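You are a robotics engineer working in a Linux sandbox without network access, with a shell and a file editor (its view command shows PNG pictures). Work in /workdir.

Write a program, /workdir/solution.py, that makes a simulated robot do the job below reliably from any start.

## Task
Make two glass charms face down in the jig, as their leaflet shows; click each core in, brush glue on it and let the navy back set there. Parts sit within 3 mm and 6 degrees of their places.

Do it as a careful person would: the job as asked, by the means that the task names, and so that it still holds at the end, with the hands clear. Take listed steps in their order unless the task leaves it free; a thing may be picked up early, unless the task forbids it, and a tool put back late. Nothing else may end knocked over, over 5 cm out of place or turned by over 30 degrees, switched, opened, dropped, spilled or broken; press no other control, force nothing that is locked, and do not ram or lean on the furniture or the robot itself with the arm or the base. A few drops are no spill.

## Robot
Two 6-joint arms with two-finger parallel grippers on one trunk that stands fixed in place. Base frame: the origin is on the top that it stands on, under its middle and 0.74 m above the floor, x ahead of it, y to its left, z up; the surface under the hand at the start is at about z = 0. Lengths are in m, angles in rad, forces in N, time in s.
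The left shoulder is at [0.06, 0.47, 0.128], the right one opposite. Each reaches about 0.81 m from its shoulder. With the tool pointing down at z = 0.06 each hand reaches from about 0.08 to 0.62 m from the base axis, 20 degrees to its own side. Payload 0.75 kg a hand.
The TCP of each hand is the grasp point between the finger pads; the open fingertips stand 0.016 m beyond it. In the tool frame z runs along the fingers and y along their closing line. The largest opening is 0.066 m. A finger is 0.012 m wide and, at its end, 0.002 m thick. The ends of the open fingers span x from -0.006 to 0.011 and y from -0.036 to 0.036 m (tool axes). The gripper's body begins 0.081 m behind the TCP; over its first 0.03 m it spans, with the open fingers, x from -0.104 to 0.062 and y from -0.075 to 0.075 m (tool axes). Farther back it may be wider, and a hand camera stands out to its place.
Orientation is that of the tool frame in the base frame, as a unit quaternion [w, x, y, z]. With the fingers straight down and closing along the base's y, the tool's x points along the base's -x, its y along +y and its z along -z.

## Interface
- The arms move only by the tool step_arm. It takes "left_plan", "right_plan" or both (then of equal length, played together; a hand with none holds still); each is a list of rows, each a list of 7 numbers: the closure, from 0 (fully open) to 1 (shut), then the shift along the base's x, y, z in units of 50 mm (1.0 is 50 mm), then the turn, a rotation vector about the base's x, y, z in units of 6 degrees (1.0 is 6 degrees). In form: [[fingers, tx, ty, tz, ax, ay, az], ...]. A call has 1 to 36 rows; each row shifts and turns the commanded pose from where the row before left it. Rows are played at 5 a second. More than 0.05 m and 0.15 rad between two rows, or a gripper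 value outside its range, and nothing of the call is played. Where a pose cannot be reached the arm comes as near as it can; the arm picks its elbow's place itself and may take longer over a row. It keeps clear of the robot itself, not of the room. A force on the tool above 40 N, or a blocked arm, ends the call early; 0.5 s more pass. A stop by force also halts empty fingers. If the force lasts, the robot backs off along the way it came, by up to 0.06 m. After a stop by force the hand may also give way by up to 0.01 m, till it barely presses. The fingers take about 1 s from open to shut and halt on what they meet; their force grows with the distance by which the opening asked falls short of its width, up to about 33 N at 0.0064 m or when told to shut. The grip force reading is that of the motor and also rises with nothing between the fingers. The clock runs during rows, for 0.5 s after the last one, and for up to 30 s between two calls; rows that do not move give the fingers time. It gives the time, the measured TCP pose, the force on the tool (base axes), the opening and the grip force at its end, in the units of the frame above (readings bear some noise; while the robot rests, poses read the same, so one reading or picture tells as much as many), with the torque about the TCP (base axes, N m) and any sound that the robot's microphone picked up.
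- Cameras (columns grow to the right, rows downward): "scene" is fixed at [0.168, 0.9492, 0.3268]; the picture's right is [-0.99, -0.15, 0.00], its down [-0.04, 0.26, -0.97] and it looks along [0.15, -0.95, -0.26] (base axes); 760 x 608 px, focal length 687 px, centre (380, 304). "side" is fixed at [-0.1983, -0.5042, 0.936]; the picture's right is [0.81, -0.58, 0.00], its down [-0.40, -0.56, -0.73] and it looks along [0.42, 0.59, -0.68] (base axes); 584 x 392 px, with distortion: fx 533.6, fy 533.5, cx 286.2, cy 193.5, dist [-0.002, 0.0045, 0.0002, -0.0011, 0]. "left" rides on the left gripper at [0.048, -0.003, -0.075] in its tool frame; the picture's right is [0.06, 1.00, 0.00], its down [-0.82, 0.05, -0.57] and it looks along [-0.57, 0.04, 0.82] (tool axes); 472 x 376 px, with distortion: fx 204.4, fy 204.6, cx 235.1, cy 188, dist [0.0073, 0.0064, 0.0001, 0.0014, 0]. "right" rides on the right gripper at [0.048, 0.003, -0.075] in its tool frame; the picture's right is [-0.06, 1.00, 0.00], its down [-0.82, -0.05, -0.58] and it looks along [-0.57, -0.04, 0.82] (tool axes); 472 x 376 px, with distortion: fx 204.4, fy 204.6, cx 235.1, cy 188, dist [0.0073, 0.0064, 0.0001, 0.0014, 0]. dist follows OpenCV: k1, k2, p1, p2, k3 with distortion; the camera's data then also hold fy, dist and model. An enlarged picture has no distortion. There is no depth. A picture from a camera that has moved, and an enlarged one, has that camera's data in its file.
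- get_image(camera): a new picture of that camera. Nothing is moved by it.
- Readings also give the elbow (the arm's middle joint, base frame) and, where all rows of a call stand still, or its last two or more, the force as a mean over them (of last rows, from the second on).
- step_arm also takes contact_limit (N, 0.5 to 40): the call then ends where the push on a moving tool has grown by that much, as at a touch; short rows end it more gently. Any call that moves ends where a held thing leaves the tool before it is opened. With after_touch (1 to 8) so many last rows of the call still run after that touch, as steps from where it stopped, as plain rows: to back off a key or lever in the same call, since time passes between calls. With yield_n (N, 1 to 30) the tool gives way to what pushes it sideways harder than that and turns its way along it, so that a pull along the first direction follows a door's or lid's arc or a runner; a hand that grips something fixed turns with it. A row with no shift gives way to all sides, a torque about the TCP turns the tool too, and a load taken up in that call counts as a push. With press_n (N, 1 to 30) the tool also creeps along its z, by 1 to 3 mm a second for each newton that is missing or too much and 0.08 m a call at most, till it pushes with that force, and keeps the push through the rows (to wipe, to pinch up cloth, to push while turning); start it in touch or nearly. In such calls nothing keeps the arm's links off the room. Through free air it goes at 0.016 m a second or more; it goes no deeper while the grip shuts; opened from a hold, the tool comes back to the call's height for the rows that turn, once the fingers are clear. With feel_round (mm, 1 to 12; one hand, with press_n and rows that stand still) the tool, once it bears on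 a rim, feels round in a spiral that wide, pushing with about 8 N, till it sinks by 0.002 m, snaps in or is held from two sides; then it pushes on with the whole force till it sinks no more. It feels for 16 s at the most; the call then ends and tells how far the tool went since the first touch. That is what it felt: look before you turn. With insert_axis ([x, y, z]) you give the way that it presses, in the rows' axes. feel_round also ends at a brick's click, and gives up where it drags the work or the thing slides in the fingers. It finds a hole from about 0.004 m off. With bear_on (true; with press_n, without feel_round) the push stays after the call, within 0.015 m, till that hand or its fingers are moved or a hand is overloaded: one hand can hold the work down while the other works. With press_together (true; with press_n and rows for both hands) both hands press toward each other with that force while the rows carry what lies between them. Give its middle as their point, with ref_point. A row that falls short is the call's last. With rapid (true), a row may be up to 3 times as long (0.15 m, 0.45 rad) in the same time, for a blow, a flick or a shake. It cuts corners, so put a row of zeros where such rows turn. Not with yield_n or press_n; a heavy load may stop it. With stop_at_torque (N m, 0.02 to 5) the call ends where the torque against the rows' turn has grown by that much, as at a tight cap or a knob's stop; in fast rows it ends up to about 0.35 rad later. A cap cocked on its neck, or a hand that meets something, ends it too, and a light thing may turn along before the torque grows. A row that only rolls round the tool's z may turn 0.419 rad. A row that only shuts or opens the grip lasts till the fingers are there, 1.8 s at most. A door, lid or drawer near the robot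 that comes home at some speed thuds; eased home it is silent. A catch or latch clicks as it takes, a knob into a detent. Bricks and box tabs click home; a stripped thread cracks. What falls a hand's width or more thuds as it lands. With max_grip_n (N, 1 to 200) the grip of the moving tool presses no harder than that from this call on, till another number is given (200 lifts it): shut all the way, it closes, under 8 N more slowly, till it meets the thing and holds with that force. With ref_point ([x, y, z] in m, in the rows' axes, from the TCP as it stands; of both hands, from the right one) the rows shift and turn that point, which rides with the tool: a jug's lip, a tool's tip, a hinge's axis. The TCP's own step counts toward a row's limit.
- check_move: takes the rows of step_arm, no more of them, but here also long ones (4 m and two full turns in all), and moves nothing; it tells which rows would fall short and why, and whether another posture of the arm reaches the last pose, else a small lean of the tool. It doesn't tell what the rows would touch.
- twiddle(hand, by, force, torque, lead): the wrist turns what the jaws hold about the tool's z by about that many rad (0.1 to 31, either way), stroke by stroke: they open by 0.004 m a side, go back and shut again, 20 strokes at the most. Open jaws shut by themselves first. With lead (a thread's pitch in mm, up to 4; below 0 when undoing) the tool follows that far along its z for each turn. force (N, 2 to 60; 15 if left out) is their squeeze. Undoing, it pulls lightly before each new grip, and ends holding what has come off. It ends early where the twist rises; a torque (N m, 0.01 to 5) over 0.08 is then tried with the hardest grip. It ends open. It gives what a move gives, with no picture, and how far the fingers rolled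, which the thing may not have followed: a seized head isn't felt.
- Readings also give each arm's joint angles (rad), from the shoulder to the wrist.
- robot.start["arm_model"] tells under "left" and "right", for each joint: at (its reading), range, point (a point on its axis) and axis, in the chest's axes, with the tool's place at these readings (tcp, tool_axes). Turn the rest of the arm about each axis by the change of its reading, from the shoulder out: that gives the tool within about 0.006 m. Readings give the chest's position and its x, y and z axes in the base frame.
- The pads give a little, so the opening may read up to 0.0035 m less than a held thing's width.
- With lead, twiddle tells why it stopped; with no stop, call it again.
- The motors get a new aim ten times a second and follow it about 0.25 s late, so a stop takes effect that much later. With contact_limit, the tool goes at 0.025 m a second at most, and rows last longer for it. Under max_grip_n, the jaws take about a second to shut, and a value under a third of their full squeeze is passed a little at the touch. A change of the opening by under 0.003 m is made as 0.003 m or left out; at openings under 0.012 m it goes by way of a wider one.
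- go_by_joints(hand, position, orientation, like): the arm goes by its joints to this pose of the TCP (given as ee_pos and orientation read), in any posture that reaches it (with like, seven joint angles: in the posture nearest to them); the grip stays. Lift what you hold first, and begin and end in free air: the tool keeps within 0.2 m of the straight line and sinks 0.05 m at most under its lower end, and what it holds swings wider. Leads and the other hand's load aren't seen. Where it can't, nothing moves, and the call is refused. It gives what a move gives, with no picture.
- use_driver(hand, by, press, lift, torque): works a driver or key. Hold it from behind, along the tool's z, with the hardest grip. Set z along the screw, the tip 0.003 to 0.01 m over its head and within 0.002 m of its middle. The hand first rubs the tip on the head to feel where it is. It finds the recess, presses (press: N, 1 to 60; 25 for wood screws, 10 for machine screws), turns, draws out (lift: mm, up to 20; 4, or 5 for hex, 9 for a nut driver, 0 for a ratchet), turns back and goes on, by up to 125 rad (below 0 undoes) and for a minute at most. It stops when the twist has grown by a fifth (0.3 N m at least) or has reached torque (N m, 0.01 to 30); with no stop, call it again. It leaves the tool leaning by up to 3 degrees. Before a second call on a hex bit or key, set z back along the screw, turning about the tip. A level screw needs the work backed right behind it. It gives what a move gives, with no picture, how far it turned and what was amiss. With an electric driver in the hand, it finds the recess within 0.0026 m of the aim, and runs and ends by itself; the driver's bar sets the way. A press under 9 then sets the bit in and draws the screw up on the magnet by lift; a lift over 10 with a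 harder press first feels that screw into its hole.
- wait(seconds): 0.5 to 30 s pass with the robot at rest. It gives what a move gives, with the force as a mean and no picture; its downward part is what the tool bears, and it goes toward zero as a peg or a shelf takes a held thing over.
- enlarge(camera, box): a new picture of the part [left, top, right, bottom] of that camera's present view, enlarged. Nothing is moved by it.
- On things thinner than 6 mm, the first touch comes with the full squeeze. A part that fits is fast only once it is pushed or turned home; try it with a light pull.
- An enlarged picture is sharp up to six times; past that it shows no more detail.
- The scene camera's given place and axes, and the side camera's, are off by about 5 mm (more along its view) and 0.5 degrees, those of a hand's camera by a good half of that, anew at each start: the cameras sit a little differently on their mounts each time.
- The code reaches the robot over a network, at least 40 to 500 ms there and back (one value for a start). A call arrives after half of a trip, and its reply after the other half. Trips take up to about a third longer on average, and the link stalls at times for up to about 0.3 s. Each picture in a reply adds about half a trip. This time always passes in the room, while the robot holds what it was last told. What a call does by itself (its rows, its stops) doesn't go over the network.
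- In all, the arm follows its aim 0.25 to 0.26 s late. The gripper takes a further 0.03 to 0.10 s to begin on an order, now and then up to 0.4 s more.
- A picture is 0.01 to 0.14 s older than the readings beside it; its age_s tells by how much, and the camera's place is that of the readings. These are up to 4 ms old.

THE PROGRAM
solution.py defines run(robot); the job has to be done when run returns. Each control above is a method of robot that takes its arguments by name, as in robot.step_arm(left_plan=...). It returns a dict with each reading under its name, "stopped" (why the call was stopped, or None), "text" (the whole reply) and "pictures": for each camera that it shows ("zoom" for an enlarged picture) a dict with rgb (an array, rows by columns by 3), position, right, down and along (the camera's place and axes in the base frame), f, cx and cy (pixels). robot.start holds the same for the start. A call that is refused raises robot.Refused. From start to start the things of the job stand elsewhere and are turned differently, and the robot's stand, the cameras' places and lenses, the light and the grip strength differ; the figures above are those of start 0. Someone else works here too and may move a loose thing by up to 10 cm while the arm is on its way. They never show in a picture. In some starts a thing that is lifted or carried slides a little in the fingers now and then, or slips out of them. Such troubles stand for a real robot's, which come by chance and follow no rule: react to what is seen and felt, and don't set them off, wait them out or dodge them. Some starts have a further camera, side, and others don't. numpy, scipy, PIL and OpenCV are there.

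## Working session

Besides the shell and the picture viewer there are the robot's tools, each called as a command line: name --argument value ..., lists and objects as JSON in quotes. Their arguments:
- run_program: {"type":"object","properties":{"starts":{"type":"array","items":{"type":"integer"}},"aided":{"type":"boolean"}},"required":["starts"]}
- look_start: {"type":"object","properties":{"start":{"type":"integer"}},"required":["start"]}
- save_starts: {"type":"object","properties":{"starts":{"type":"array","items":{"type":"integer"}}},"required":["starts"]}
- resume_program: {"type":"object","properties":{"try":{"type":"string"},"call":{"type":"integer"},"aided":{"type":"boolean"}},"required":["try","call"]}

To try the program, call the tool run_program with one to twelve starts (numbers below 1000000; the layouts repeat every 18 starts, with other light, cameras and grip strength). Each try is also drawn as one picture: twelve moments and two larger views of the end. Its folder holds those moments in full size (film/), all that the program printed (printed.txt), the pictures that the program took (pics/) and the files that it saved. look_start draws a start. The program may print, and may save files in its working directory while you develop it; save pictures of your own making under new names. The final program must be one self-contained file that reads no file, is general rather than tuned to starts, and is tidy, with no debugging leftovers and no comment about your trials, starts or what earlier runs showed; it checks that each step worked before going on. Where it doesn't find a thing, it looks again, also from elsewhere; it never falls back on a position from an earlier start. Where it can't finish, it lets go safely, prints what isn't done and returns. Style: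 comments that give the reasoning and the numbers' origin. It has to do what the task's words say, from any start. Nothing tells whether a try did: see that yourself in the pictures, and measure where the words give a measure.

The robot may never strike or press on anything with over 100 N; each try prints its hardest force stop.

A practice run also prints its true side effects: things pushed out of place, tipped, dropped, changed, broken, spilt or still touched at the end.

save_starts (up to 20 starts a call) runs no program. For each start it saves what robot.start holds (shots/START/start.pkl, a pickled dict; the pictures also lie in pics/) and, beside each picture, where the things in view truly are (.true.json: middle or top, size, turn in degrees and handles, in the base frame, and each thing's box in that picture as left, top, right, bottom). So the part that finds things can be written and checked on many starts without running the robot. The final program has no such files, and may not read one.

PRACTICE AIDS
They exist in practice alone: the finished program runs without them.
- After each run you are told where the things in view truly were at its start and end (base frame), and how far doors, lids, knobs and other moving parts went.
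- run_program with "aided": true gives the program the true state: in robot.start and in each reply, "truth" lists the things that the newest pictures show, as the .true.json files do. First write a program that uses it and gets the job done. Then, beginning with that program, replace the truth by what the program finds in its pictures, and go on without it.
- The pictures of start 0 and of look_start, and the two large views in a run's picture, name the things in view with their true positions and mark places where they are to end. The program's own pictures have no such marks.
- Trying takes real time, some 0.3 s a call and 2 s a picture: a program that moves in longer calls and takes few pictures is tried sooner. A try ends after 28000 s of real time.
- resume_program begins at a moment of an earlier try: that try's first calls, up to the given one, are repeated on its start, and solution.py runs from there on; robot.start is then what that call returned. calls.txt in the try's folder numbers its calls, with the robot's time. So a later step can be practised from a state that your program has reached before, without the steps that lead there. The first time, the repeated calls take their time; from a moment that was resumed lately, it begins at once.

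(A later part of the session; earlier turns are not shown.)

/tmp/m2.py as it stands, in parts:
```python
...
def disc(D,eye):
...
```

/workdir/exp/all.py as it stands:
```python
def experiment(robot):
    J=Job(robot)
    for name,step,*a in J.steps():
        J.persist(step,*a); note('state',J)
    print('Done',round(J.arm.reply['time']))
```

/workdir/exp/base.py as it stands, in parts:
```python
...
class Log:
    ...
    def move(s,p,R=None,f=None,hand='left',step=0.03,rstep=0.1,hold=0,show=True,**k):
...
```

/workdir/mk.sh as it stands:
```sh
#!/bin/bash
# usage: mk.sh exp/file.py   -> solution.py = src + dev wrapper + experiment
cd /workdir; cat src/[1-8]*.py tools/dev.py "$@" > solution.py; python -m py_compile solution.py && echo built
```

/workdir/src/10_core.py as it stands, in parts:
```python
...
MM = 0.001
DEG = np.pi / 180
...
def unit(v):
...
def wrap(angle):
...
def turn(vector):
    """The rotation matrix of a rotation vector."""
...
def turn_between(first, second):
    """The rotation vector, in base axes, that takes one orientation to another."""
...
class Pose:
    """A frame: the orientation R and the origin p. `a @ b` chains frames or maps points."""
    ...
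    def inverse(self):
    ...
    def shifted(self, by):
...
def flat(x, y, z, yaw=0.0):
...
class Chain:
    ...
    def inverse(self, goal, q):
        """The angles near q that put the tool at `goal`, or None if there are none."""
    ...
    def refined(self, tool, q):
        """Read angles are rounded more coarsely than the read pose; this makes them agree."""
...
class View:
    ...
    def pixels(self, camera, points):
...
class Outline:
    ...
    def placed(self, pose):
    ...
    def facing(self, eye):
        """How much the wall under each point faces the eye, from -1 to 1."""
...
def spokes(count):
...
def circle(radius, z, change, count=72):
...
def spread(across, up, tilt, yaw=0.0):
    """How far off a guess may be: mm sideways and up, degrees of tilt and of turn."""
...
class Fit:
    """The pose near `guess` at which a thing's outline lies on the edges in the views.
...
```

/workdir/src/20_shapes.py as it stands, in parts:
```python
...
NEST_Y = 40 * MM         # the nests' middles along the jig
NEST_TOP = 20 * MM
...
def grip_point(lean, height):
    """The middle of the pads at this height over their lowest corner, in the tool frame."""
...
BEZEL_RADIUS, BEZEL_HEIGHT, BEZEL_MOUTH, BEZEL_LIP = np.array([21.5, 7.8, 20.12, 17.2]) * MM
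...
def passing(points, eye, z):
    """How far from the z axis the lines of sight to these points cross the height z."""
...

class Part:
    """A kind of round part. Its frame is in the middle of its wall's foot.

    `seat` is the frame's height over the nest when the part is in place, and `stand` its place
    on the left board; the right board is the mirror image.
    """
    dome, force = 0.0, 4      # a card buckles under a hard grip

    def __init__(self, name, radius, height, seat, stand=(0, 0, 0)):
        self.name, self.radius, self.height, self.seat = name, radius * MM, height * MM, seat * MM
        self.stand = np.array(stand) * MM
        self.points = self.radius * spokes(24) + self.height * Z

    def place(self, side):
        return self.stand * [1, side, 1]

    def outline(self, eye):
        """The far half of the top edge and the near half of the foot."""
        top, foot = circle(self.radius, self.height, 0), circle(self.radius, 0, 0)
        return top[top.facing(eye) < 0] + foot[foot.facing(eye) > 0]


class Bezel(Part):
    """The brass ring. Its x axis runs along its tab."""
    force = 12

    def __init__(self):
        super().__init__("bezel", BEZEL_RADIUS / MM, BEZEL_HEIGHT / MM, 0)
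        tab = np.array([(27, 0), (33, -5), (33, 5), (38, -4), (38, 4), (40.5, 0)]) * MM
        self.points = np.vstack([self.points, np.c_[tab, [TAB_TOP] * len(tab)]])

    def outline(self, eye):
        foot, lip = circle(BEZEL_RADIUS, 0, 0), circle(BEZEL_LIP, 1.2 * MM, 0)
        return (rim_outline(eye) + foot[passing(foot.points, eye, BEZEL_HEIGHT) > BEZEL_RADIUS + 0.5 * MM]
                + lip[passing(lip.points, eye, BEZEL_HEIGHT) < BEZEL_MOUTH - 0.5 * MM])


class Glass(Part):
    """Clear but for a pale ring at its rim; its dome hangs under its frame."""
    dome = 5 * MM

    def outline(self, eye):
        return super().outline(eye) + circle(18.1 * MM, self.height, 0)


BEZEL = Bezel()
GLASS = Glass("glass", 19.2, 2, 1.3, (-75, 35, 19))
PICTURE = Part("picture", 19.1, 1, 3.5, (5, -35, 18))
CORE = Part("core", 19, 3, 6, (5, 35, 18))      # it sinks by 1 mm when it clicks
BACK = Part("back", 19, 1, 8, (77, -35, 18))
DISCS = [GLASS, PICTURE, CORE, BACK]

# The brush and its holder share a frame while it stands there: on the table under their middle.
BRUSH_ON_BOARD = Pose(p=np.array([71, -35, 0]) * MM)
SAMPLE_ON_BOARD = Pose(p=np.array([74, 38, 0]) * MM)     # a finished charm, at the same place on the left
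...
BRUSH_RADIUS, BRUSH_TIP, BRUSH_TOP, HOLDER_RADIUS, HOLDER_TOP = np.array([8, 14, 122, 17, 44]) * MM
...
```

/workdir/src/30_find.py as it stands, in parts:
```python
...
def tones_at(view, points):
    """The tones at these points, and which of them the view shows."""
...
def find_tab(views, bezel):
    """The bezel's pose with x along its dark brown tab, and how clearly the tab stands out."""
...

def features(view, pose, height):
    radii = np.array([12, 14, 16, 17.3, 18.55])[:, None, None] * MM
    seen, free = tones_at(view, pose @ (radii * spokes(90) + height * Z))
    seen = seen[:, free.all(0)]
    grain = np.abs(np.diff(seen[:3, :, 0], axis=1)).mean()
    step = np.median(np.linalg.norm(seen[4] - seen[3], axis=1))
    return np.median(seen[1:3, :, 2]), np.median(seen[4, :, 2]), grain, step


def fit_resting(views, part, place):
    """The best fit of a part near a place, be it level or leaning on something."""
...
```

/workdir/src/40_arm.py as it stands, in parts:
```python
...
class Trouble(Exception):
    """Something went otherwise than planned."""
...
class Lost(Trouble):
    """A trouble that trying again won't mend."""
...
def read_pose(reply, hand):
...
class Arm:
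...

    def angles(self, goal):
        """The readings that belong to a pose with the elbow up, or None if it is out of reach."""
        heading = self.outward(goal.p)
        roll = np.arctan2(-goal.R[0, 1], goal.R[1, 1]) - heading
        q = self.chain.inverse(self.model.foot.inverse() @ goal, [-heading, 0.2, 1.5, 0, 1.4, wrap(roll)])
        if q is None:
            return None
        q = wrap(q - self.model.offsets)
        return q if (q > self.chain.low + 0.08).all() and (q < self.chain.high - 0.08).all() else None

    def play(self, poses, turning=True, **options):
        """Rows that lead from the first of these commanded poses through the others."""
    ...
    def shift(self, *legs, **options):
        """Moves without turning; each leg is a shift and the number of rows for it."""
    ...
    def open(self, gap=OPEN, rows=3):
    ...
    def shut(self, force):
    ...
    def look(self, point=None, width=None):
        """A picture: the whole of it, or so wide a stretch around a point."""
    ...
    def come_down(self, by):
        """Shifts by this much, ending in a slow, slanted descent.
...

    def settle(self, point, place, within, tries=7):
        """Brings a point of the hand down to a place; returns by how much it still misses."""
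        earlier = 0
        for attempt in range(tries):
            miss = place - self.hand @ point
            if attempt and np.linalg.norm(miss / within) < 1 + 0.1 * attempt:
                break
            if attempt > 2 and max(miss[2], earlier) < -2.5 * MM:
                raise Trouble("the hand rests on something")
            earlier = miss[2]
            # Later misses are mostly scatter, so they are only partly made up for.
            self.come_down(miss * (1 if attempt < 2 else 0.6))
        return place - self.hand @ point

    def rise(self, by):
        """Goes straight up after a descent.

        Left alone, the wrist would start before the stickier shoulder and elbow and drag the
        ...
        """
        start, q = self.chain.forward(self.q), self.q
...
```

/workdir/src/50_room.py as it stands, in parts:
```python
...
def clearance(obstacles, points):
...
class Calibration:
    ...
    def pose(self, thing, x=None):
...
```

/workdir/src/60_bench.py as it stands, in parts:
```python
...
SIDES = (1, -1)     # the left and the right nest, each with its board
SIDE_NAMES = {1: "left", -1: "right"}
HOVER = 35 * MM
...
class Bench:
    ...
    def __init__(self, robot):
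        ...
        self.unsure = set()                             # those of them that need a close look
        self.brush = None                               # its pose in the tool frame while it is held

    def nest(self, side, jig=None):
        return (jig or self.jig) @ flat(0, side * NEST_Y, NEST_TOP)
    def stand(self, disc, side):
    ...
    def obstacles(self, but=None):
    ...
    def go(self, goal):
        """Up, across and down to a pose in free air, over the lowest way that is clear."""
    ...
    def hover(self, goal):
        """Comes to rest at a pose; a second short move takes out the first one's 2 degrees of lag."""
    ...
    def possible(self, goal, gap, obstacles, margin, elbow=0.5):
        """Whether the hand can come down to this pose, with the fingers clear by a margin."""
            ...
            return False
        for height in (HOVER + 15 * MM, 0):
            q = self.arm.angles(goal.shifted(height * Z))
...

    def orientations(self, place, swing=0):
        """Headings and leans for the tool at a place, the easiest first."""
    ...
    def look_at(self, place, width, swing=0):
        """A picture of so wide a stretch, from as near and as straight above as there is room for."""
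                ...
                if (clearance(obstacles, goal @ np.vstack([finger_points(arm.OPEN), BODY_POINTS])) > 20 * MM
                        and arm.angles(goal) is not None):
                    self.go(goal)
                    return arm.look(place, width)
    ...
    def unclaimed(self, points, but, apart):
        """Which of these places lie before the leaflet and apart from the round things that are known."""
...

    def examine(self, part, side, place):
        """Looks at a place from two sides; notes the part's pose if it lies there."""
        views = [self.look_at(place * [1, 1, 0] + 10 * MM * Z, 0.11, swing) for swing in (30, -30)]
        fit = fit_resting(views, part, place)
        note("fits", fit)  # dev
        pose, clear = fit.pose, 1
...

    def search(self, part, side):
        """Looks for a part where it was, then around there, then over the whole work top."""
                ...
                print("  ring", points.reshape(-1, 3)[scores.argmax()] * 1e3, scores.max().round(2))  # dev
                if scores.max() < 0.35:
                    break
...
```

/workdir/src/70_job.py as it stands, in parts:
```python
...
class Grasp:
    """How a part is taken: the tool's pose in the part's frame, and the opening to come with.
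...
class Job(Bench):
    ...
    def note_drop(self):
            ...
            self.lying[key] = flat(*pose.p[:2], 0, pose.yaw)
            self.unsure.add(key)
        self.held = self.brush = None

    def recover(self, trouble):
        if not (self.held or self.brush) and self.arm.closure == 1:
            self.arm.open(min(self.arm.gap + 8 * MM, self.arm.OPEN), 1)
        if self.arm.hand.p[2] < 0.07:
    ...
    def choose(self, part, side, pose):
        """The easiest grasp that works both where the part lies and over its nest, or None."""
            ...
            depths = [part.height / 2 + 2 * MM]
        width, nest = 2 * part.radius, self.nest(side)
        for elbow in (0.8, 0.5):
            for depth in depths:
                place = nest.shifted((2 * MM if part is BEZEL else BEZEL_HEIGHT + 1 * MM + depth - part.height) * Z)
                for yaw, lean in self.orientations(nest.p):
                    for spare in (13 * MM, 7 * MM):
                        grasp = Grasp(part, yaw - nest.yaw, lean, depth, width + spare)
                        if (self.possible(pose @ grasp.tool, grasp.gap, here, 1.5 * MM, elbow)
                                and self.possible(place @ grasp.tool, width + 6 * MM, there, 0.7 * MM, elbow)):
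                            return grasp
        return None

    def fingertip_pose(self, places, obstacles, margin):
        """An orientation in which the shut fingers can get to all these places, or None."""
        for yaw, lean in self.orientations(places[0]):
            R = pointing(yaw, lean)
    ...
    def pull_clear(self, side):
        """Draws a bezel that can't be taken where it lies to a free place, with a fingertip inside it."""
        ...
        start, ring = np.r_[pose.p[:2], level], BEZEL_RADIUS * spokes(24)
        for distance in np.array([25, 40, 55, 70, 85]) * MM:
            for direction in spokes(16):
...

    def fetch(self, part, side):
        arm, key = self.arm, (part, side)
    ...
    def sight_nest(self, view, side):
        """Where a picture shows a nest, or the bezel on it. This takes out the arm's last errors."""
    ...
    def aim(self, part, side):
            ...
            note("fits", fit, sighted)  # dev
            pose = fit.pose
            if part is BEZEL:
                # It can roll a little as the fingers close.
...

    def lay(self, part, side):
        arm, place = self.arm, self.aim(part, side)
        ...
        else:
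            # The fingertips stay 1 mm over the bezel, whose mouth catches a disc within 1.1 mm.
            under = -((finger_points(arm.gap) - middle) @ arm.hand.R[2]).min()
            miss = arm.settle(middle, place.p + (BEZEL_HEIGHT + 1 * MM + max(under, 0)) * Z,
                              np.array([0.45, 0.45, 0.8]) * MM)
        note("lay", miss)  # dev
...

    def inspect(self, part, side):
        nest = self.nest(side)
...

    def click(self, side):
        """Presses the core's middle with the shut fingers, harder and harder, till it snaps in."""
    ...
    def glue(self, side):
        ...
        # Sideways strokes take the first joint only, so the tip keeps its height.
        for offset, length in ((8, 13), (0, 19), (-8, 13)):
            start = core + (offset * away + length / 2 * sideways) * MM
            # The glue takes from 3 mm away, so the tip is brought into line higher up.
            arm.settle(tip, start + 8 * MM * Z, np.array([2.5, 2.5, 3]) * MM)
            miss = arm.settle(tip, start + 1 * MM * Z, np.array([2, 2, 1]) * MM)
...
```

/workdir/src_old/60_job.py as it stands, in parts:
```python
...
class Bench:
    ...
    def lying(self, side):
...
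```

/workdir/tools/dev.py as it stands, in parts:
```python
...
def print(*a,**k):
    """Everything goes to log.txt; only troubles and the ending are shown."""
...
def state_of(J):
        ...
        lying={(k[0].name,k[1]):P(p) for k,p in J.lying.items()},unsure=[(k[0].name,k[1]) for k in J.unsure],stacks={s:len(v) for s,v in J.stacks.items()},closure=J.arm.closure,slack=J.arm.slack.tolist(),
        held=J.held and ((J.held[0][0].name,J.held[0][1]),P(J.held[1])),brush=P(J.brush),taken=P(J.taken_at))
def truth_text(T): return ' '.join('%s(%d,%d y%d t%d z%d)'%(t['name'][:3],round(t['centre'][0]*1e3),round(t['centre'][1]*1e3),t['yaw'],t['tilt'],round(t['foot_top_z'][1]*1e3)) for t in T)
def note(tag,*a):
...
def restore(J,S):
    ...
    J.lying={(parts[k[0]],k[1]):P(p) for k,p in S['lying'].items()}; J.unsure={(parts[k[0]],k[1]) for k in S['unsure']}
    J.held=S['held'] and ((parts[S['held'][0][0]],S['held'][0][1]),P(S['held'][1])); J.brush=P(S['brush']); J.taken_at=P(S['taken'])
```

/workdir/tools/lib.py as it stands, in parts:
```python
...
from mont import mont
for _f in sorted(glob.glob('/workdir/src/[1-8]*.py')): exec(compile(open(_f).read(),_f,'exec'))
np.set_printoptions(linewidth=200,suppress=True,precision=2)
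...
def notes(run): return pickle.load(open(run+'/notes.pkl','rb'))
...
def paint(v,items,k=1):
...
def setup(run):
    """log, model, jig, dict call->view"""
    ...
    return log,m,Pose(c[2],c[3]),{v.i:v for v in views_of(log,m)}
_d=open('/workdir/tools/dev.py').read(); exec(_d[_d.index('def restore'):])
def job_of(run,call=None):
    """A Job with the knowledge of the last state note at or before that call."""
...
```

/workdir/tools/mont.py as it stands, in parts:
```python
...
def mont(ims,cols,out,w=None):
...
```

View /workdir/view/a.png

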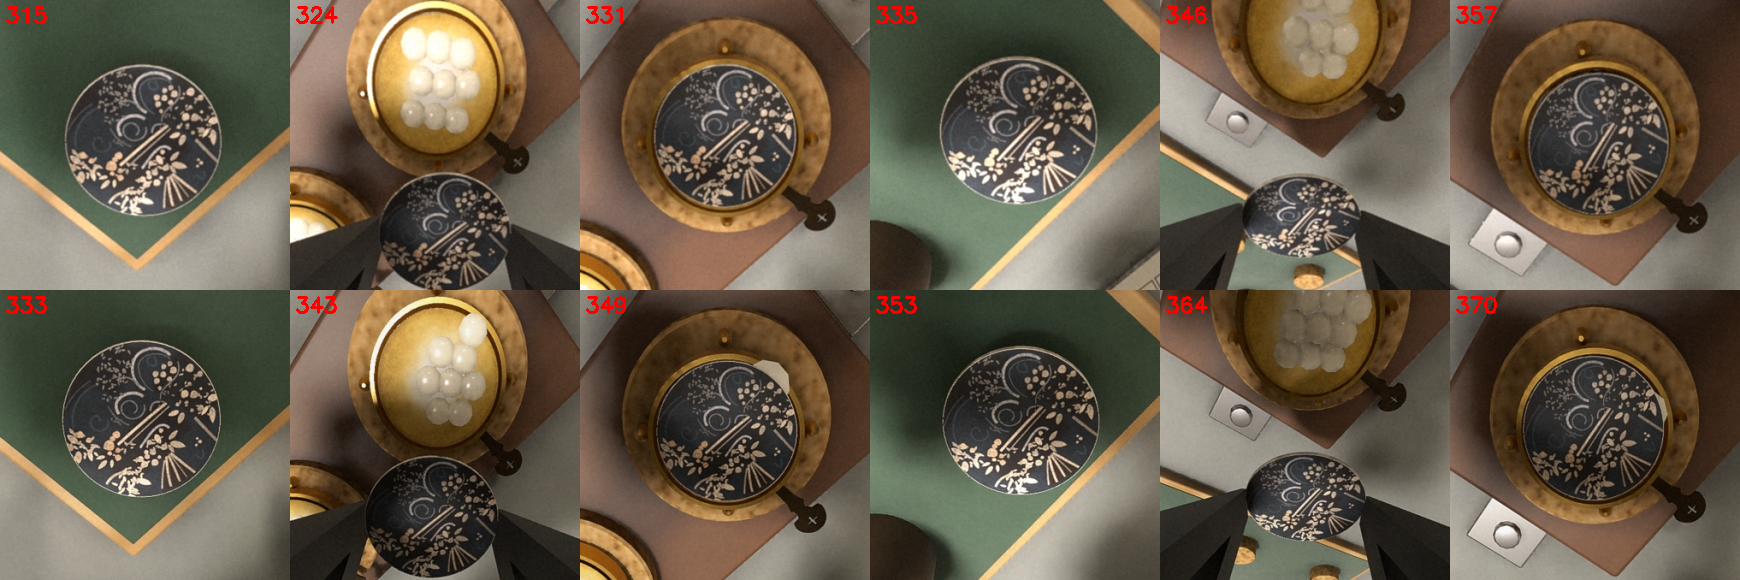

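```bash
cd /workdir && grep -E "stroke|brush tip|glued" runs/031_start16/log.txt runs/031_start5/log.txt | cut -d/ -f2- | cut -c1-110; cat > tools/t27.py <<'EOF'
from lib import *
import re,time
for run in sorted(glob.glob('runs/031*')):
    run=run[5:]; log,m,jig,V=setup(run)
    for l in open('runs/'+run+'/log.txt'):
        w=l.split()
        if len(w)>2 and w[1]=='examine':
            i=int(w[0]); p=np.array([float(x) for x in re.findall(r'-?\d+\.?\d*',l.split('bezel')[1])[:3]])*MM
            I=sorted(k for k in V if k<=i)[-2:]
            T=[t for t in log[i][2].get('truth',[]) if t['name']=='brass bezel' and np.hypot(*(np.array(t['centre'])-p)[:2])<.03]
            if not T: continue
            s='%s %d true t%d top%.1f | '%(run,i,T[0]['tilt'],T[0]['foot_top_z'][1]*1e3)+' '.join(w[3:9])[:34]
            for k in I:
                f=fit_resting([V[k]],BEZEL,p); t,c=find_tab([V[k]],f.pose)
                s+=' | %s t%d s%.2f tab%d %.2f'%((f.pose.p*1e3).round(1),f.pose.slant/DEG,f.support,t.yaw/DEG,c)
            print(s)
EOF
python tools/t27.py
```

```text
031_start16/log.txt:276   brush tip moved [ 0.56 -0.44  0.49] 0.81
031_start16/log.txt:279    stroke [-0.43 -0.36 -1.04] [ 0.23 -9.28  0.44]
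031_start16/log.txt:284    stroke [-0.16 -0.52  0.02] [-7.19 -4.77 -0.13]
031_start16/log.txt:290    stroke [ 0.6  -0.    0.03] [-10.5    2.59  -0.25]
031_start16/log.txt:294   glued 0.24
031_start16/log.txt:298   brush tip moved [0.35 0.19 0.47] 0.82
031_start16/log.txt:301    stroke [ 0.62 -0.03  0.5 ] [-1.44 -9.49 -0.78]
031_start16/log.txt:308    stroke [0.08 0.02 0.  ] [-7.95 -4.37  0.01]
031_start16/log.txt:313    stroke [-0.18  0.05  0.83] [-8.81  3.88 -0.52]
031_start16/log.txt:317   glued 0.29
031_start16/log.txt:321   brush tip moved [-0.34  0.19 -0.18] 0.83
031_start5/log.txt:262   brush tip moved [0.9  0.57 0.05] 0.82
031_start5/log.txt:265    stroke [-0.05  0.16 -0.2 ] [ -0.27 -10.13   0.53]
031_start5/log.txt:270    stroke [ 0.24 -0.17  0.03] [-8.35 -5.88  0.08]
031_start5/log.txt:275    stroke [ 0.09 -0.4   0.62] [-10.99   2.3   -0.25]
031_start5/log.txt:279   glued 0.4
031_start5/log.txt:283   brush tip moved [ 2.32 -0.25  0.02] 0.83
031_start5/log.txt:286    stroke [-0.84 -0.54 -0.04] [-1.55 -9.68 -1.69]
031_start5/log.txt:291    stroke [-0.43  0.55 -0.23] [-8.45 -5.23 -0.09]
031_start5/log.txt:296    stroke [ 0.89 -0.41  0.43] [-11.39   4.13  -0.81]
031_start5/log.txt:300   glued 0.22
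031_start5/log.txt:304   brush tip moved [-3.85 -0.47  1.4 ] 0.81
031_start16 42 true t0 top16.0 | [237.28 368.32 8.37] 1 0.86 [0.24 | [237.2 368.3   8.6] t0 s0.86 tab122 0.56 | [237.2 368.4   8.6] t0 s0.84 tab122 0.56
031_start16 55 true t0 top16.0 | [227.19 391.86 8.34] 1 0.96 [0.25 | [227.1 391.8   8.6] t0 s0.96 tab116 0.56 | [227.1 392.    8.9] t0 s0.95 tab117 0.55
031_start16 90 true t13 top18.0 | [381.28 29.15 4.24] 13 0.93 [0.17 | [381.   29.1   4.9] t13 s0.95 tab-4 0.58 | [381.3  29.3   4.8] t13 s0.94 tab-5 0.50
031_start2 42 true t14 top18.0 | [181.95 315.11 5.29] 13 0.91 [0.07 | [181.9 315.1   5.3] t12 s0.91 tab-172 0.56 | [182.  315.1   5.2] t13 s0.92 tab-174 0.55
031_start2 73 true t0 top8.0 | [195.89 9.02 0.27] 0 0.93 [0.1 | [195.9   9.1   0.3] t0 s0.94 tab-109 0.58 | [195.9   9.    0.2] t0 s0.89 tab-107 0.57
031_start5 42 true t15 top19.0 | [184.53 298.76 5.06] 14 0.88 [0.22 | [184.5 298.8   5. ] t14 s0.90 tab160 0.51 | [184.6 298.8   5.3] t14 s0.87 tab162 0.52
031_start5 73 true t0 top8.0 | [384.28 129.15 0.06] 0 0.95 [0.09 | [384.3 129.2  -0.2] t0 s0.98 tab46 0.58 | [384.4 128.9  -0.4] t1 s0.91 tab44 0.57
031_start6 42 true t0 top8.0 | [401.08 174.69 -0.01] 0 0.92 [0.05 | [401.1 174.7  -0.1] t0 s0.92 tab24 0.58 | [401.1 174.6  -0.1] t0 s0.91 tab23 0.57
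031_start6 67 true t12 top17.0 | [374.67 -53.53 5.67] 30 0.24 [0.07 | [372.9 -52.6   6.4] t23 s0.47 tab-81 0.24 | [379.  -46.7  18.6] t28 s0.20 tab-25 0.43
031_start6 85 true t12 top17.0 | [377.63 -56.19 3.01] 11 0.46 [0.04 | [373.7 -53.6  -1.7] t6 s0.62 tab-83 0.56 | [378.6 -56.6   2.7] t13 s0.67 tab-89 0.55
031_start6 90 true t12 top17.0 | [379.56 -57.38 8.33] 22 0.47 [0.05 | [379.2 -62.6   4.5] t12 s0.93 tab-85 0.57 | [378.5 -61.3   4. ] t12 s0.92 tab-85 0.56
031_start6 104 true t12 top17.0 | [378.91 -57.86 9.73] 11 0.57 [0.46 | [378.7 -61.5   3.9] t12 s0.90 tab-85 0.57 | [378.4 -61.6   4.1] t12 s0.90 tab-85 0.57
031_start6 142 true t0 top28.0 | [291.65 194.11 12.45] 10 0.64 [0.4 | [289.6 194.7  19.9] t0 s0.92 tab-1 0.47 | [289.7 194.2  20. ] t0 s0.92 tab0 0.42
031_start6 146 true t0 top28.0 | [289.55 194.54 20.31] 1 0.92 [0.48 | [292.4 194.5  11.2] t9 s0.74 tab0 0.52 | [289.6 194.4  20. ] t0 s0.95 tab-1 0.55
031_start6 169 true t12 top17.0 | [379.33 -62.32 4.38] 12 0.5 [0.03 | [379.3 -62.3   4.5] t12 s0.93 tab-84 0.56 | [384.4 -68.1  19.2] t24 s0.32 tab129 0.20
031_start6 187 true t12 top17.0 | [379.59 -62.83 5.46] 12 0.54 [0.04 | [374.9 -57.3  -1.4] t12 s0.91 tab-85 0.56 | [379.5 -63.    5.3] t12 s0.91 tab-86 0.54
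031_start6 192 true t12 top17.0 | [374.74 -56.14 0.13] 12 0.56 [0.04 | [379.2 -62.5   4. ] t12 s0.94 tab-85 0.56 | [374.7 -56.1   0.3] t12 s0.91 tab-86 0.57
031_start7 43 true t0 top8.0 | [392.2 242.92 0.04] 1 0.95 [0.06 | [392.  242.9   0.2] t0 s0.96 tab49 0.57 | [392.3 242.9   0.1] t1 s0.93 tab50 0.57
031_start7 59 true t0 top8.0 | [389.67 241.95 0.61] 2 0.93 [0.05 | [389.8 242.    0.2] t0 s0.95 tab49 0.58 | [389.8 241.7   0.1] t0 s0.95 tab49 0.57
031_start7 87 true t0 top16.0 | [285.47 -40.8 8.12] 0 0.79 [0.24 | [285.6 -40.8   7.6] t0 s0.82 tab-156 0.54 | [285.5 -41.    8. ] t0 s0.77 tab135 0.36
031_start8 42 true t0 top8.0 | [456.22 206.23 0.06] 1 0.7 [-0. | [456.3 206.1   0.4] t0 s0.96 tab63 0.58 | [455.7 206.5  -0. ] t0 s0.93 tab63 0.58
031_start8 60 true t0 top8.0 | [455.85 206.3 -0.56] 0 0.91 [-0.01 | [455.8 206.2  -0.1] t0 s0.97 tab63 0.58 | [455.6 206.6  -0.1] t0 s0.92 tab63 0.58
031_start8 89 true t0 top8.0 | [260.59 138.68 -1.04] 2 0.84 [0.02 | [260.4 138.6  -0.4] t0 s0.90 tab-64 0.58 | [260.5 139.2  -0.1] t0 s0.91 tab-60 0.51
```

```bash
cd /workdir && cat > tools/t28.py <<'EOF'
from lib import *
ims=[]
for run in ['031_start5','031_start16','031_start2']:
    log,m,jig,V=setup(run); N=notes('runs/'+run)
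    def hand(i):
        r=log[i][2]; return m.hand(m.chain.refined(read_pose(r,'left'),np.array(r['left_joint angles'])[m.chain.used]))
    S=[n[1] for n in N if n[0]=='state' and n[1]['brush']]
    for s,side in zip(S,SIDES):
        B=Pose(np.array(s['brush'][0]),s['brush'][1]); tip=B@(BRUSH_TIP*Z); core=jig@np.array([0,side*NEST_Y,NEST_TOP+8*MM])
        I=[n[0] for n in N if isinstance(n[1],str) and n[1]=='stroke' and s['call']-25<n[0]<s['call']][-3:]
        v=V[s['call']]; items=[]
        for i in I:
            a,b,c=[hand(k)@tip for k in (i-1,i,i+1)]
            print(run,i,(a-core)*1e3,(b-core)*1e3,'rise',(c-b)*1e3)
            items+=[(v.pixels(v.camera,np.linspace(a,b,12)),(255,0,0)),(v.pixels(v.camera,np.r_[c[:2],b[2]]),(0,0,255))]
        im=paint(v,items,2); u=(v.pixels(v.camera,core)*2).astype(int); ims.append(cv2.resize(im[max(u[1]-150,0):u[1]+150,u[0]-150:u[0]+150],(290,290)))
mont(ims,6,'view/a.png')
EOF
python tools/t28.py
```

```text
031_start5 265 [ 9.59 -1.7   1.28] [-0.85 -9.71  0.61] rise [-0.09 -0.65 19.15]
031_start5 270 [6.46 6.68 1.05] [-8.93 -5.47  0.15] rise [-0.13 -0.31 19.58]
031_start5 275 [-0.82 11.12  0.46] [-11.57   2.72  -0.18] rise [ 0.04 -1.23 17.96]
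031_start5 286 [10.92 -1.28  1.44] [-1.27 -8.3  -1.29] rise [ 0.3  -1.41 17.68]
031_start5 291 [8.69 5.99 1.62] [-8.17 -3.85  0.31] rise [-0.97 -0.28 16.7 ]
031_start5 296 [ 0.5  12.04  0.97] [-11.11   5.5   -0.42] rise [-0.03 -1.76 17.37]
031_start16 279 [10.29 -1.73  1.98] [-0.02 -9.36  0.38] rise [ 0.75 -1.26 20.12]
031_start16 284 [7.22 6.5  0.92] [-7.45 -4.85 -0.19] rise [-0.05 -1.26 18.86]
031_start16 290 [-0.95 10.23  0.91] [-10.76   2.52  -0.31] rise [-0.5  -0.51 18.48]
031_start16 301 [ 8.3  -2.18  0.9 ] [-2.31 -8.46 -0.37] rise [-0.89  0.18 15.72]
031_start16 308 [7.06 6.13 1.4 ] [-8.82 -3.33  0.41] rise [ 0.36  0.21 17.13]
031_start16 313 [ 0.48 11.23  0.58] [-9.68  4.92 -0.12] rise [-0.63  0.25 16.74]
031_start2 268 [9.84 0.93 1.63] [ 1.23 -8.87  0.38] rise [-0.47  0.08 17.46]
031_start2 273 [4.8  8.13 1.24] [-6.45 -4.3   0.15] rise [ 0.1  -0.96 18.76]
031_start2 278 [-2.42 11.05  1.81] [-10.52   1.5    0.15] rise [ 0.09 -1.05 18.49]
031_start2 289 [ 9.26 -0.2   1.54] [-0.7  -8.76 -0.1 ] rise [-0.6  -0.47 15.87]
031_start2 295 [6.7  7.52 1.36] [-6.55 -3.85 -0.51] rise [-1.66  0.38 15.07]
031_start2 300 [-0.08 11.1   2.07] [-9.77  2.96  0.92] rise [-1.36 -1.58 17.22]
```

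View /workdir/view/a.png

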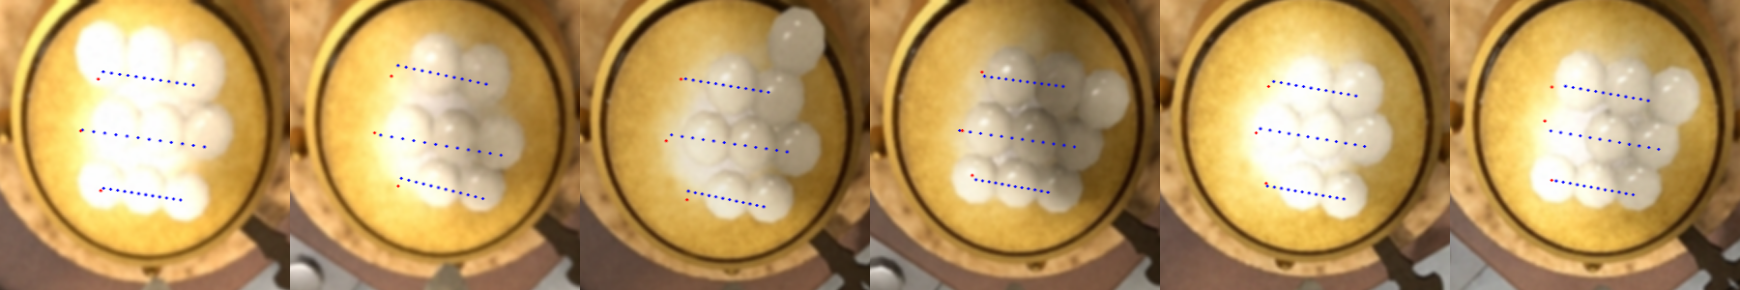

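```bash
cd /workdir && python - <<'EOF'
def sub(f,a,b,n=1):
    s=open(f).read(); assert s.count(a)>=1,(f,a); open(f,'w').write(s.replace(a,b) if n==0 else s.replace(a,b,n))
def between(f,a,b,new):
    s=open(f).read(); i=s.index(a); j=s.index(b,i) if b else len(s); open(f,'w').write(s[:i]+new+s[j:])
# --- arm
between('src/40_arm.py','    def settle(','    def rise(','''    def settle(self, point, place, within):
        """Brings a point of the hand down to a place, as often as it takes; returns the last miss."""
        earlier = 0
        for attempt in range(16):
            miss = place - self.hand @ point
            if attempt and np.linalg.norm(miss / within) < min(1 + 0.1 * attempt, 1.6):
                return miss
            if attempt > 2 and max(miss[2], earlier) < -3 * MM:
                raise Trouble("the hand rests on something")
            earlier = miss[2]
            # Later misses are mostly scatter, so they are only partly made up for.
            self.come_down(miss * (1 if attempt < 2 else 0.6))
        raise Trouble("the hand doesn't come to rest at its place")

''')
sub('src/40_arm.py','''    def angles(self, goal):
        """The readings that belong to a pose with the elbow up, or None if it is out of reach."""''','''    def angles(self, goal, elbow=0.35):
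        """The readings that belong to a pose with the elbow up, or None if it is out of reach.

        A nearly straight elbow or wrist can't set the hand finely and makes the force reading wild.
        """''')
sub('src/40_arm.py','''        return q if (q > self.chain.low + 0.08).all() and (q < self.chain.high - 0.08).all() else None''','''        in_range = (q > self.chain.low + 0.08).all() and (q < self.chain.high - 0.08).all()
        return q if in_range and q[2] > elbow and q[4] > 0.25 else None''')
# --- bench
between('src/60_bench.py','        for height in (HOVER + 15 * MM, 0):','    def orientations','''        return (self.arm.angles(goal, elbow) is not None
                and self.arm.angles(goal.shifted((HOVER + 15 * MM) * Z), 0.4) is not None)

''')
sub('src/60_bench.py','and arm.angles(goal) is not None):\n                    self.go(goal)','and arm.angles(goal, 0.65) is not None):\n                    self.go(goal)')
sub('src/60_bench.py','''        fit = fit_resting(views, part, place)
''','''        fit = max((fit_resting([view], part, place) for view in views), key=lambda fit: fit.support)
''')
sub('src/60_bench.py','if scores.max() < 0.35:','if scores.max() < 0.5:')
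# --- shapes
between('src/20_shapes.py','class Part:','class Bezel(Part)','''class Part:
    """A kind of round part. Its frame is in the middle of its wall's foot.

    `seat` is the frame's height over the nest when the part is in place, and `stand` its place
    on the left board; the right board is the mirror image. `to_brass` is the change of colour
    from its face to the bezel around it.
    """
    dome, force = 0.0, 4      # a card buckles under a hard grip

    def __init__(self, name, radius, height, seat, stand=(0, 0, 0), to_brass=0):
        self.name, self.radius, self.height, self.seat = name, radius * MM, height * MM, seat * MM
        self.stand, self.face = np.array(stand) * MM, circle(self.radius, self.height, to_brass, 96)
        self.points = self.radius * spokes(24) + self.height * Z

    def place(self, side):
        return self.stand * [1, side, 1]

    def outline(self, eye):
        """The far half of the top edge and the near half of the foot."""
        top, foot = circle(self.radius, self.height, 0), circle(self.radius, 0, 0)
        return top[top.facing(eye) < 0] + foot[foot.facing(eye) > 0]

    def in_bezel(self, pose):
        """Its outline in a bezel's frame, less what the bezel's wall hides."""
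        face = self.face.placed(pose)
        return lambda eye: face[(face.points[:, 2] > BEZEL_HEIGHT)
                                | (passing(face.points, eye, BEZEL_HEIGHT) < BEZEL_MOUTH - 0.3 * MM)]


''')
between('src/20_shapes.py','class Glass(Part)','DISCS = ','''class Glass(Part):
    """Clear but for a pale ring at its rim; its dome hangs under its frame."""
    dome = 5 * MM

    def __init__(self):
        super().__init__("glass", 19.2, 2, 1.3, (-75, 35, 19), (0.1, -0.2, -1))
        self.face += circle(18.1 * MM, self.height, (0, 0.4, 1), 96)

    def outline(self, eye):
        return super().outline(eye) + circle(18.1 * MM, self.height, 0)


BEZEL, GLASS = Bezel(), Glass()
PICTURE = Part("picture", 19.1, 1, 3.5, (5, -35, 18), (-0.3, -0.6, -1))
CORE = Part("core", 19, 3, 6, (5, 35, 18), (-1, -1, -0.6))      # it sinks by 1 mm when it clicks
BACK = Part("back", 19, 1, 8, (77, -35, 18), (0.3, -0.2, -1))
''')
# --- find
sub('src/30_find.py','def features(','''def read_print(view, back):
    """The light and dark of a back's flower print, on rings about its middle."""
    seen, free = tones_at(view, back @ (np.arange(5, 17)[:, None, None] * MM * spokes(360) + BACK.height * Z))
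    rings = seen[..., 0] - gaussian_filter1d(seen[..., 0], 20, mode="wrap")    # less the shadows
    rings = gaussian_filter1d(rings * free, 1.5, mode="wrap")
    return rings / (np.linalg.norm(rings) + 1e-9)


def find_print(view, back, known):
    """The back's pose turned so that its print matches a known one, and their correlation."""
    score = np.fft.irfft((np.fft.rfft(read_print(view, back)) * np.fft.rfft(known).conj()).sum(0))
    return back @ Pose(turn(Z * score.argmax() * DEG)), score.max()


def features(''')
EOF
cat > tools/t29.py <<'EOF'
from lib import *
import re
for run in ['031_start5','031_start16','031_start2']:
    J,log,V=job_of(run); N=notes('runs/'+run); L=open('runs/'+run+'/log.txt').read().splitlines()
    k=next(i for i,l in enumerate(L) if l.split()[1:2]==['back']); known=None
    for l in L[k:]:
        w=l.split()
        if len(w)<2: continue
        if w[1]=='back':
            side=int(w[2]); v=V[int(w[0])]; f=Fit([v],BACK.outline,J.stand(BACK,side),spread(2.5,.7,.7)); pose=f.pose; lean=int(w[w.index('lean')+1])*DEG
            if known is None: known=read_print(v,pose)
            t,c=find_print(v,pose,known); print(run,'stand',round(wrap(t.yaw-pose.yaw)/DEG),round(c,2))
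        if w[1]=='held':
            v=V[int(w[0])]; g=v.hand@grip_point(lean,1*MM); f=Fit([v],BACK.outline,flat(*g,J.jig.yaw),spread(2.5,1,2)); t,c=find_print(v,f.pose,known); print('  held',round(wrap(t.yaw-J.jig.yaw)/DEG),round(c,2),round(f.support,2))
        if w[1]=='inspect':
            n=next(n for n in N if n[0]==int(w[0]) and n[1]=='inspect'); v=V[n[0]]; b=Pose(n[4],n[5]); seat=flat(0,0,BACK.seat)
            f=Fit([v],BACK.in_bezel(seat),b,spread(1,0,0)); t,c=find_print(v,f.pose@seat,known); print('  laid',round(wrap(t.yaw-J.jig.yaw)/DEG),round(c,2),round(f.support,2),(f.pose.p-b.p)*1e3,re.findall(r'nav\([^)]*\)',l))
EOF
python tools/t29.py
```

```text
031_start5 stand 0 1.0
  held 0 0.77 1.0
  laid -1 0.95 0.52 [-1.19  1.14  0.  ] ['nav(283,201 y-91 t0 z29)']
031_start5 stand 0 0.99
  held 11 0.63 0.87
  laid 10 0.9 0.49 [0.2  0.29 0.  ] ['nav(285,121 y-80 t0 z29)']
031_start16 stand 0 1.0
  held 0 0.94 0.96
  laid 0 0.81 0.49 [-0.66  0.56  0.  ] ['nav(284,201 y-91 t0 z29)']
031_start16 stand 0 0.65
  held 8 0.83 0.91
  laid 7 0.71 0.57 [-0.82  0.4   0.  ] ['nav(284,121 y-83 t0 z29)']
031_start2 stand 0 1.0
  held 0 0.82 0.98
  laid 0 0.97 0.58 [-0.98  0.43  0.  ] ['nav(334,251 y-90 t0 z29)']
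031_start2 stand 0 0.92
  held 0 0.57 0.93
  laid 0 0.97 0.71 [-0.84  1.28  0.  ] ['nav(334,172 y-90 t0 z29)']
```

```bash
cd /workdir && cat > tools/ed.py <<'EOF'
def sub(f,a,b,n=1):
    s=open(f).read(); assert s.count(a)>=1,(f,a); open(f,'w').write(s.replace(a,b) if n==0 else s.replace(a,b,n))
def between(f,a,b,new):
    s=open(f).read(); i=s.index(a); j=s.index(b,i) if b else len(s); open(f,'w').write(s[:i]+new+s[j:])
CORE,SHAPES,FIND,ARM,ROOM,BENCH,JOB=['/workdir/src/'+f+'.py' for f in '10_core 20_shapes 30_find 40_arm 50_room 60_bench 70_job'.split()]
EOF
PYTHONPATH=tools python - <<'EOF'
from ed import *
sub(SHAPES,'(77, -35, 18), (0.3, -0.2, -1))','(77, -35, 18))')
sub(BENCH,'''        self.brush = None                               # its pose in the tool frame while it is held
''','''        self.brush = None                               # its pose in the tool frame while it is held
        self.flowers = None                             # the print of a back that lay on its stand
''')
between(BENCH,'    def examine(','    def search(','''    def find_turn(self, part, views, pose):
        """The pose turned as a bezel's tab or a back's print shows it, or None if they aren't seen.

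        The other discs look the same however they are turned.
        """
        if part is BEZEL:
            pose, contrast = find_tab(views, pose)
            return pose if contrast > 0.2 else None
        if part is BACK and self.flowers is not None:
            pose, correlation = max((find_print(view, pose, self.flowers) for view in views), key=lambda f: f[1])
            print("  print", round(correlation, 2))  # dev
            return pose if correlation > 0.4 else None
        return pose

    def examine(self, part, side, place):
        """Looks at a place from two sides; notes the part's pose if it lies there."""
        views = [self.look_at(place * [1, 1, 0] + 10 * MM * Z, 0.11, swing) for swing in (30, -30)]
        fit = max((fit_resting([view], part, place) for view in views), key=lambda fit: fit.support)
        note("fits", fit)  # dev
        print("  examine", part.name, fit.pose.p * 1e3, round(fit.pose.slant / DEG), round(fit.support, 2), np.array(features(fit.views[0], fit.pose, part.height)))  # dev
        # Where the turn can't be seen, it most likely is what it was.
        pose = self.find_turn(part, views, fit.pose @ flat(0, 0, 0, self.lying[part, side].yaw - fit.pose.yaw))
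        if fit.support < 0.72 or pose is None or not self.unclaimed(pose.p, (part, side), 8 * MM):
            return False
        self.lying[part, side] = pose
        self.unsure.discard((part, side))
        return True

''')
between(JOB,'        width, nest = 2 * part.radius','    def fingertip_pose','''        width, nest = 2 * part.radius, self.nest(side)
        for elbow in (0.8, 0.5):
            for level_depth in depths:
                for yaw, lean in self.orientations(nest.p):
                    # Leaning pads end in a corner, off which a thin disc would roll.
                    depth = level_depth + 4 * MM * abs(np.sin(lean)) * (part is not BEZEL)
                    place = nest.shifted((2 * MM if part is BEZEL else BEZEL_HEIGHT + 1 * MM + depth - part.height) * Z)
                    for spare in (13 * MM, 7 * MM):
                        grasp = Grasp(part, yaw - nest.yaw, lean, depth, width + spare)
                        if (self.possible(pose @ grasp.tool, grasp.gap, here, 1.5 * MM, elbow)
                                and self.possible(place @ grasp.tool, width + 6 * MM, there, 0.7 * MM, elbow)):
                            return grasp
        return None

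''')
between(JOB,'        for distance in np.array([25, 40','    def fetch(','''        pulls = []
        for distance in np.arange(25, 101, 15) * MM:
            for direction in spokes(32):
                end = flat(*(start + distance * direction), pose.yaw)
                swept = np.linspace(start + 5 * MM * direction, end.p, 8)[:, None] + ring + 10 * MM * Z
                # The round bezel slides off what it only grazes. It has to end on the same level.
                graze = max(1 * MM - clearance(fixtures, swept), 0)
                if (graze < 4 * MM and clearance(obstacles, end @ (BEZEL.points * [1.1, 1.1, 0.5] + 4 * MM * Z)) > 2 * MM
                        and max(clearance(fixtures, point) for point in end @ (0.6 * ring[::3])) < 1 * MM):
                    pulls.append((distance + 15 * graze, distance, direction, end))
        for _, distance, direction, end in sorted(pulls, key=lambda pull: pull[0]):
            # The fingers cross the bezel's hole before they meet its wall.
            way = np.linspace(start, end.p + 14 * MM * direction, 4) + 2.5 * MM * Z
            tool = self.fingertip_pose(way, obstacles, 1.5 * MM)
            if tool is None or self.choose(BEZEL, side, end) is None:
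                continue
            R, tip = tool
            print("  pull", distance, direction, "lean", round(180 - Pose(R).slant / DEG))  # dev
            arm.shut(10)
            self.hover(Pose(R, way[0] + HOVER * Z - R @ tip))
            arm.settle(tip, way[0], np.array([3, 3, 1]) * MM)
            self.unsure.add((BEZEL, side))
            arm.shift((way[-1] - way[0], int(distance / (4 * MM)) + 4))
            reached = arm.hand @ tip - 14 * MM * direction
            print("  pulled", (arm.hand @ tip - way[-1]) * 1e3)  # dev
            self.lying[BEZEL, side] = flat(*reached[:2], level, pose.yaw)
            arm.shift((-8 * MM * direction, 2))
            return arm.rise(HOVER)
        raise Lost(f"the {SIDE_NAMES[side]} bezel can't be reached")

''')
sub(JOB,'''        self.unsure.add(key)
        if fit.support < 0.68:
            raise Trouble(f"the {SIDE_NAMES[side]} {part.name} isn't where it was")
''','''        self.unsure.add(key)
        if fit.support < 0.68:
            raise Trouble(f"the {SIDE_NAMES[side]} {part.name} isn't where it was")
        if part is BACK and self.flowers is None:
            self.flowers = read_print(view, fit.pose)
''')
between(JOB,'            pose = fit.pose\n            if part is BEZEL:','    def lay(','''            # A round thing can roll as the fingers close. A bezel's tab needs a wider picture.
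            pose = self.find_turn(part, [arm.look(fit.pose.p, 0.1) if part is BEZEL else view], fit.pose) or fit.pose
            if part is BEZEL: note("pic")  # dev
            if part in (BEZEL, BACK): print("  tab", round(wrap(pose.yaw - fit.pose.yaw) / DEG))  # dev
            self.held = (self.held[0], arm.hand.inverse() @ pose)
            if np.linalg.norm(turn_between(pose.R, place.R)) < 3 * DEG:
                break
        return place

''')
sub(JOB,'''            # The fingertips stay 1 mm over the bezel, whose mouth catches a disc within 1.1 mm.''','''            # The fingertips stay just over the bezel, whose mouth catches a disc within 1.1 mm.''')
sub(JOB,'''(BEZEL_HEIGHT + 1 * MM + max(under, 0)) * Z,
                              np.array([0.45, 0.45, 0.8]) * MM)''','''(BEZEL_HEIGHT + 1.3 * MM + max(under, 0)) * Z,
                              np.array([0.45, 0.45, 1]) * MM)''')
between(JOB,'    def inspect(','    def click(','''    def take_back(self, part, side, why):
        """Counts a part that was laid as a loose one again."""
        self.stacks[side].pop()
        self.lying[part, side] = self.nest(side)
        self.unsure.add((part, side))
        raise Trouble(f"the {SIDE_NAMES[side]} {part.name} {why}")

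    def inspect_bezel(self, side):
        nest = self.nest(side)
        view = self.look_at(nest.p + 5 * MM * Z, 0.09)
        fit = Fit([view], BEZEL.outline, nest, spread(1.5, 1, 3))
        note("fits", fit)  # dev
        pose = self.find_turn(BEZEL, [view], fit.pose)
        note("inspect", "bezel", side, fit.pose.R, fit.pose.p, wrap((pose or nest).yaw - nest.yaw), fit.support)  # dev
        print("   bezel at", (nest.inverse() @ fit.pose.p) * 1e3, round(fit.pose.slant / DEG))  # dev
        # Resting on a pin it would slant by 8 degrees.
        if fit.support < 0.65 or pose is None or pose.slant > 4.5 * DEG or np.linalg.norm(pose.p - nest.p) > 3 * MM:
            self.take_back(BEZEL, side, "isn't down between the pins")
        if abs(wrap(pose.yaw - nest.yaw)) > 3.5 * DEG:
            self.take_back(BEZEL, side, "lies askew")

    def inspect_disc(self, disc, side):
        """Looks whether a disc lies level in the bezel's middle; if not, draws it there."""
        view = self.look_at(self.nest(side).p + 5 * MM * Z, 0.09)
        bezel, seat = self.sight_nest(view, side)[1], Pose(p=disc.seat * Z)
        seated = Fit([view], disc.in_bezel(seat), bezel, spread(0.6 + (disc is BACK), 0, 0))
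        note("fits", seated)  # dev
        pose, support, twist = seated.pose @ seat, seated.support, 0
        if disc is BACK:
            turned = self.find_turn(BACK, [view], pose)
            support, twist = bool(turned), wrap(bezel.yaw - (turned or bezel).yaw)
        else:
            # The other way in which it can lie is with one edge up on the bezel's rim.
            rise = (BEZEL_HEIGHT + disc.dome / 3 - disc.seat) / 2
            for high in spokes(12):
                hung = Pose(turn(np.cross(high, Z) * rise / disc.radius), seat.p + rise * Z + 1.8 * MM * high)
                fit = Fit([view], disc.in_bezel(hung), bezel, spread(0.4, 0.3, 0))
                if fit.support > max(support, seated.support + 0.05):
                    pose, support = fit.pose @ hung, fit.support
        off = (pose.p - bezel.p) * [1, 1, 0]
        note("inspect", disc.name, side, bezel.R, bezel.p, twist, support)  # dev
        print("   disc at", off * 1e3, round(pose.slant / DEG), round(seated.support, 2))  # dev
        if support < 0.5:
            self.take_back(disc, side, "isn't in the bezel")
        # The bezel leaves the others 1.1 mm of play; the back lies on top and may be 3 mm off.
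        if pose.slant > 2 * DEG or np.linalg.norm(off) > (2.2 if disc is BACK else 1.3) * MM or abs(twist) > 4 * DEG:
            self.slide(pose @ (disc.height * Z), -off if disc is BACK else -5 * MM * unit(off), twist)
            raise Trouble(f"the {SIDE_NAMES[side]} {disc.name} didn't lie right")

    def slide(self, top, by, twist):
        """Sets both fingertips lightly on a disc's top and shifts or turns it."""
        arm, start = self.arm, top - by / 2 + 3 * MM * Z
        R, tip = self.fingertip_pose([start], self.obstacles(), 1 * MM)
        arm.open(18 * MM, 4)
        self.hover(Pose(R, start + 20 * MM * Z - R @ tip))
        arm.settle(tip, start, np.ones(3) * 1.2 * MM)
        arm.shift((np.zeros(3), 6), press_n=2)
        first = arm.hand
        print("  slide from", (arm.hand @ tip - top) * 1e3, "by", by * 1e3, round(twist / DEG))  # dev
        # The joints first give by some millimetres, so it goes on till the readings show the move.
        for _ in range(6):
            left = by - (arm.hand @ tip - first @ tip) * [1, 1, 0]
            angle = twist - turn_between(first.R, arm.hand.R)[2]
            if np.linalg.norm(left) < 0.7 * MM and abs(angle) < 1 * DEG:
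                break
            arm.play([flat(*(share * left), share * angle) for share in np.linspace(0, 1, 5)], press_n=2)
            print("   slid", (arm.hand @ tip - first @ tip) * 1e3, round(turn_between(first.R, arm.hand.R)[2] / DEG, 1))  # dev
        arm.rise(HOVER)

    def add(self, part, side):
        if part not in self.stacks[side]:
            if not self.held:
                self.fetch(part, side)
            self.lay(part, side)
        if part is BEZEL:
            self.inspect_bezel(side)
        else:
            self.inspect_disc(part, side)

''')
sub(JOB,'''            start = core + (offset * away + length / 2 * sideways) * MM
            # The glue takes from 3 mm away, so the tip is brought into line higher up.
            arm.settle(tip, start + 8 * MM * Z''','''            # The glue takes from 3 mm away, so it begins before the stroke does, and the tip is
            # brought into line well above.
            start = core + (offset * away + (length / 2 - 2) * sideways) * MM
            arm.settle(tip, start + 13 * MM * Z''')
sub(JOB,'((8, 13), (0, 19), (-8, 13))','((7.5, 13), (0, 19), (-7.5, 13))')
sub('tools/dev.py',"brush=P(J.brush),taken","flowers=None if J.flowers is None else J.flowers.round(5).tolist(),brush=P(J.brush),taken")
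sub('tools/dev.py',"J.brush=P(S['brush']);","J.brush=P(S['brush']); J.flowers=S.get('flowers') and np.array(S['flowers']);")
EOF
./mk.sh exp/all.py; cat > tools/t30.py <<'EOF'
from lib import *
import time
J,log,V=job_of('031_start7',90); print({(k[0].name,k[1]):(v.p*1e3).round() for k,v in J.lying.items() if k[0] is BEZEL})
J.lying[BEZEL,-1]=flat(.2855,-.0408,.008,138*DEG); t=time.time()
try: J.pull_clear(-1)
except AssertionError as e: print('ok',time.time()-t)
J,log,V=job_of('031_start16',0); J.lying[BEZEL,1]=flat(.2372,.3683,.008,122*DEG); t=time.time()
try: J.pull_clear(1)
except AssertionError as e: print('ok',time.time()-t)
EOF
python tools/t30.py
```

```text
built
{('bezel', -1): array([287., -43.,   0.])}
  pull 0.055 [-0.92  0.38  0.  ] lean 25
ok 0.48514747619628906Traceback (most recent call last):
  File "/workdir/tools/t30.py", line 7, in <module>
    J,log,V=job_of('031_start16',0); J.lying[BEZEL,1]=flat(.2372,.3683,.008,122*DEG); t=time.time()
            ~~~~~~^^^^^^^^^^^^^^^^^
  File "/workdir/tools/lib.py", line 43, in job_of
    log,m,jig,V=setup(run); SS=[n[1] for n in notes('runs/'+run) if n[0]=='state']; S=SS[0] if call is None else [s for s in SS if s['call']<=call][-1]
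                                                                                                                 ~~~~~~~~~~~~~~~~~~~~~~~~~~~~~~~~~~^^^^
IndexError: list index out of range
```

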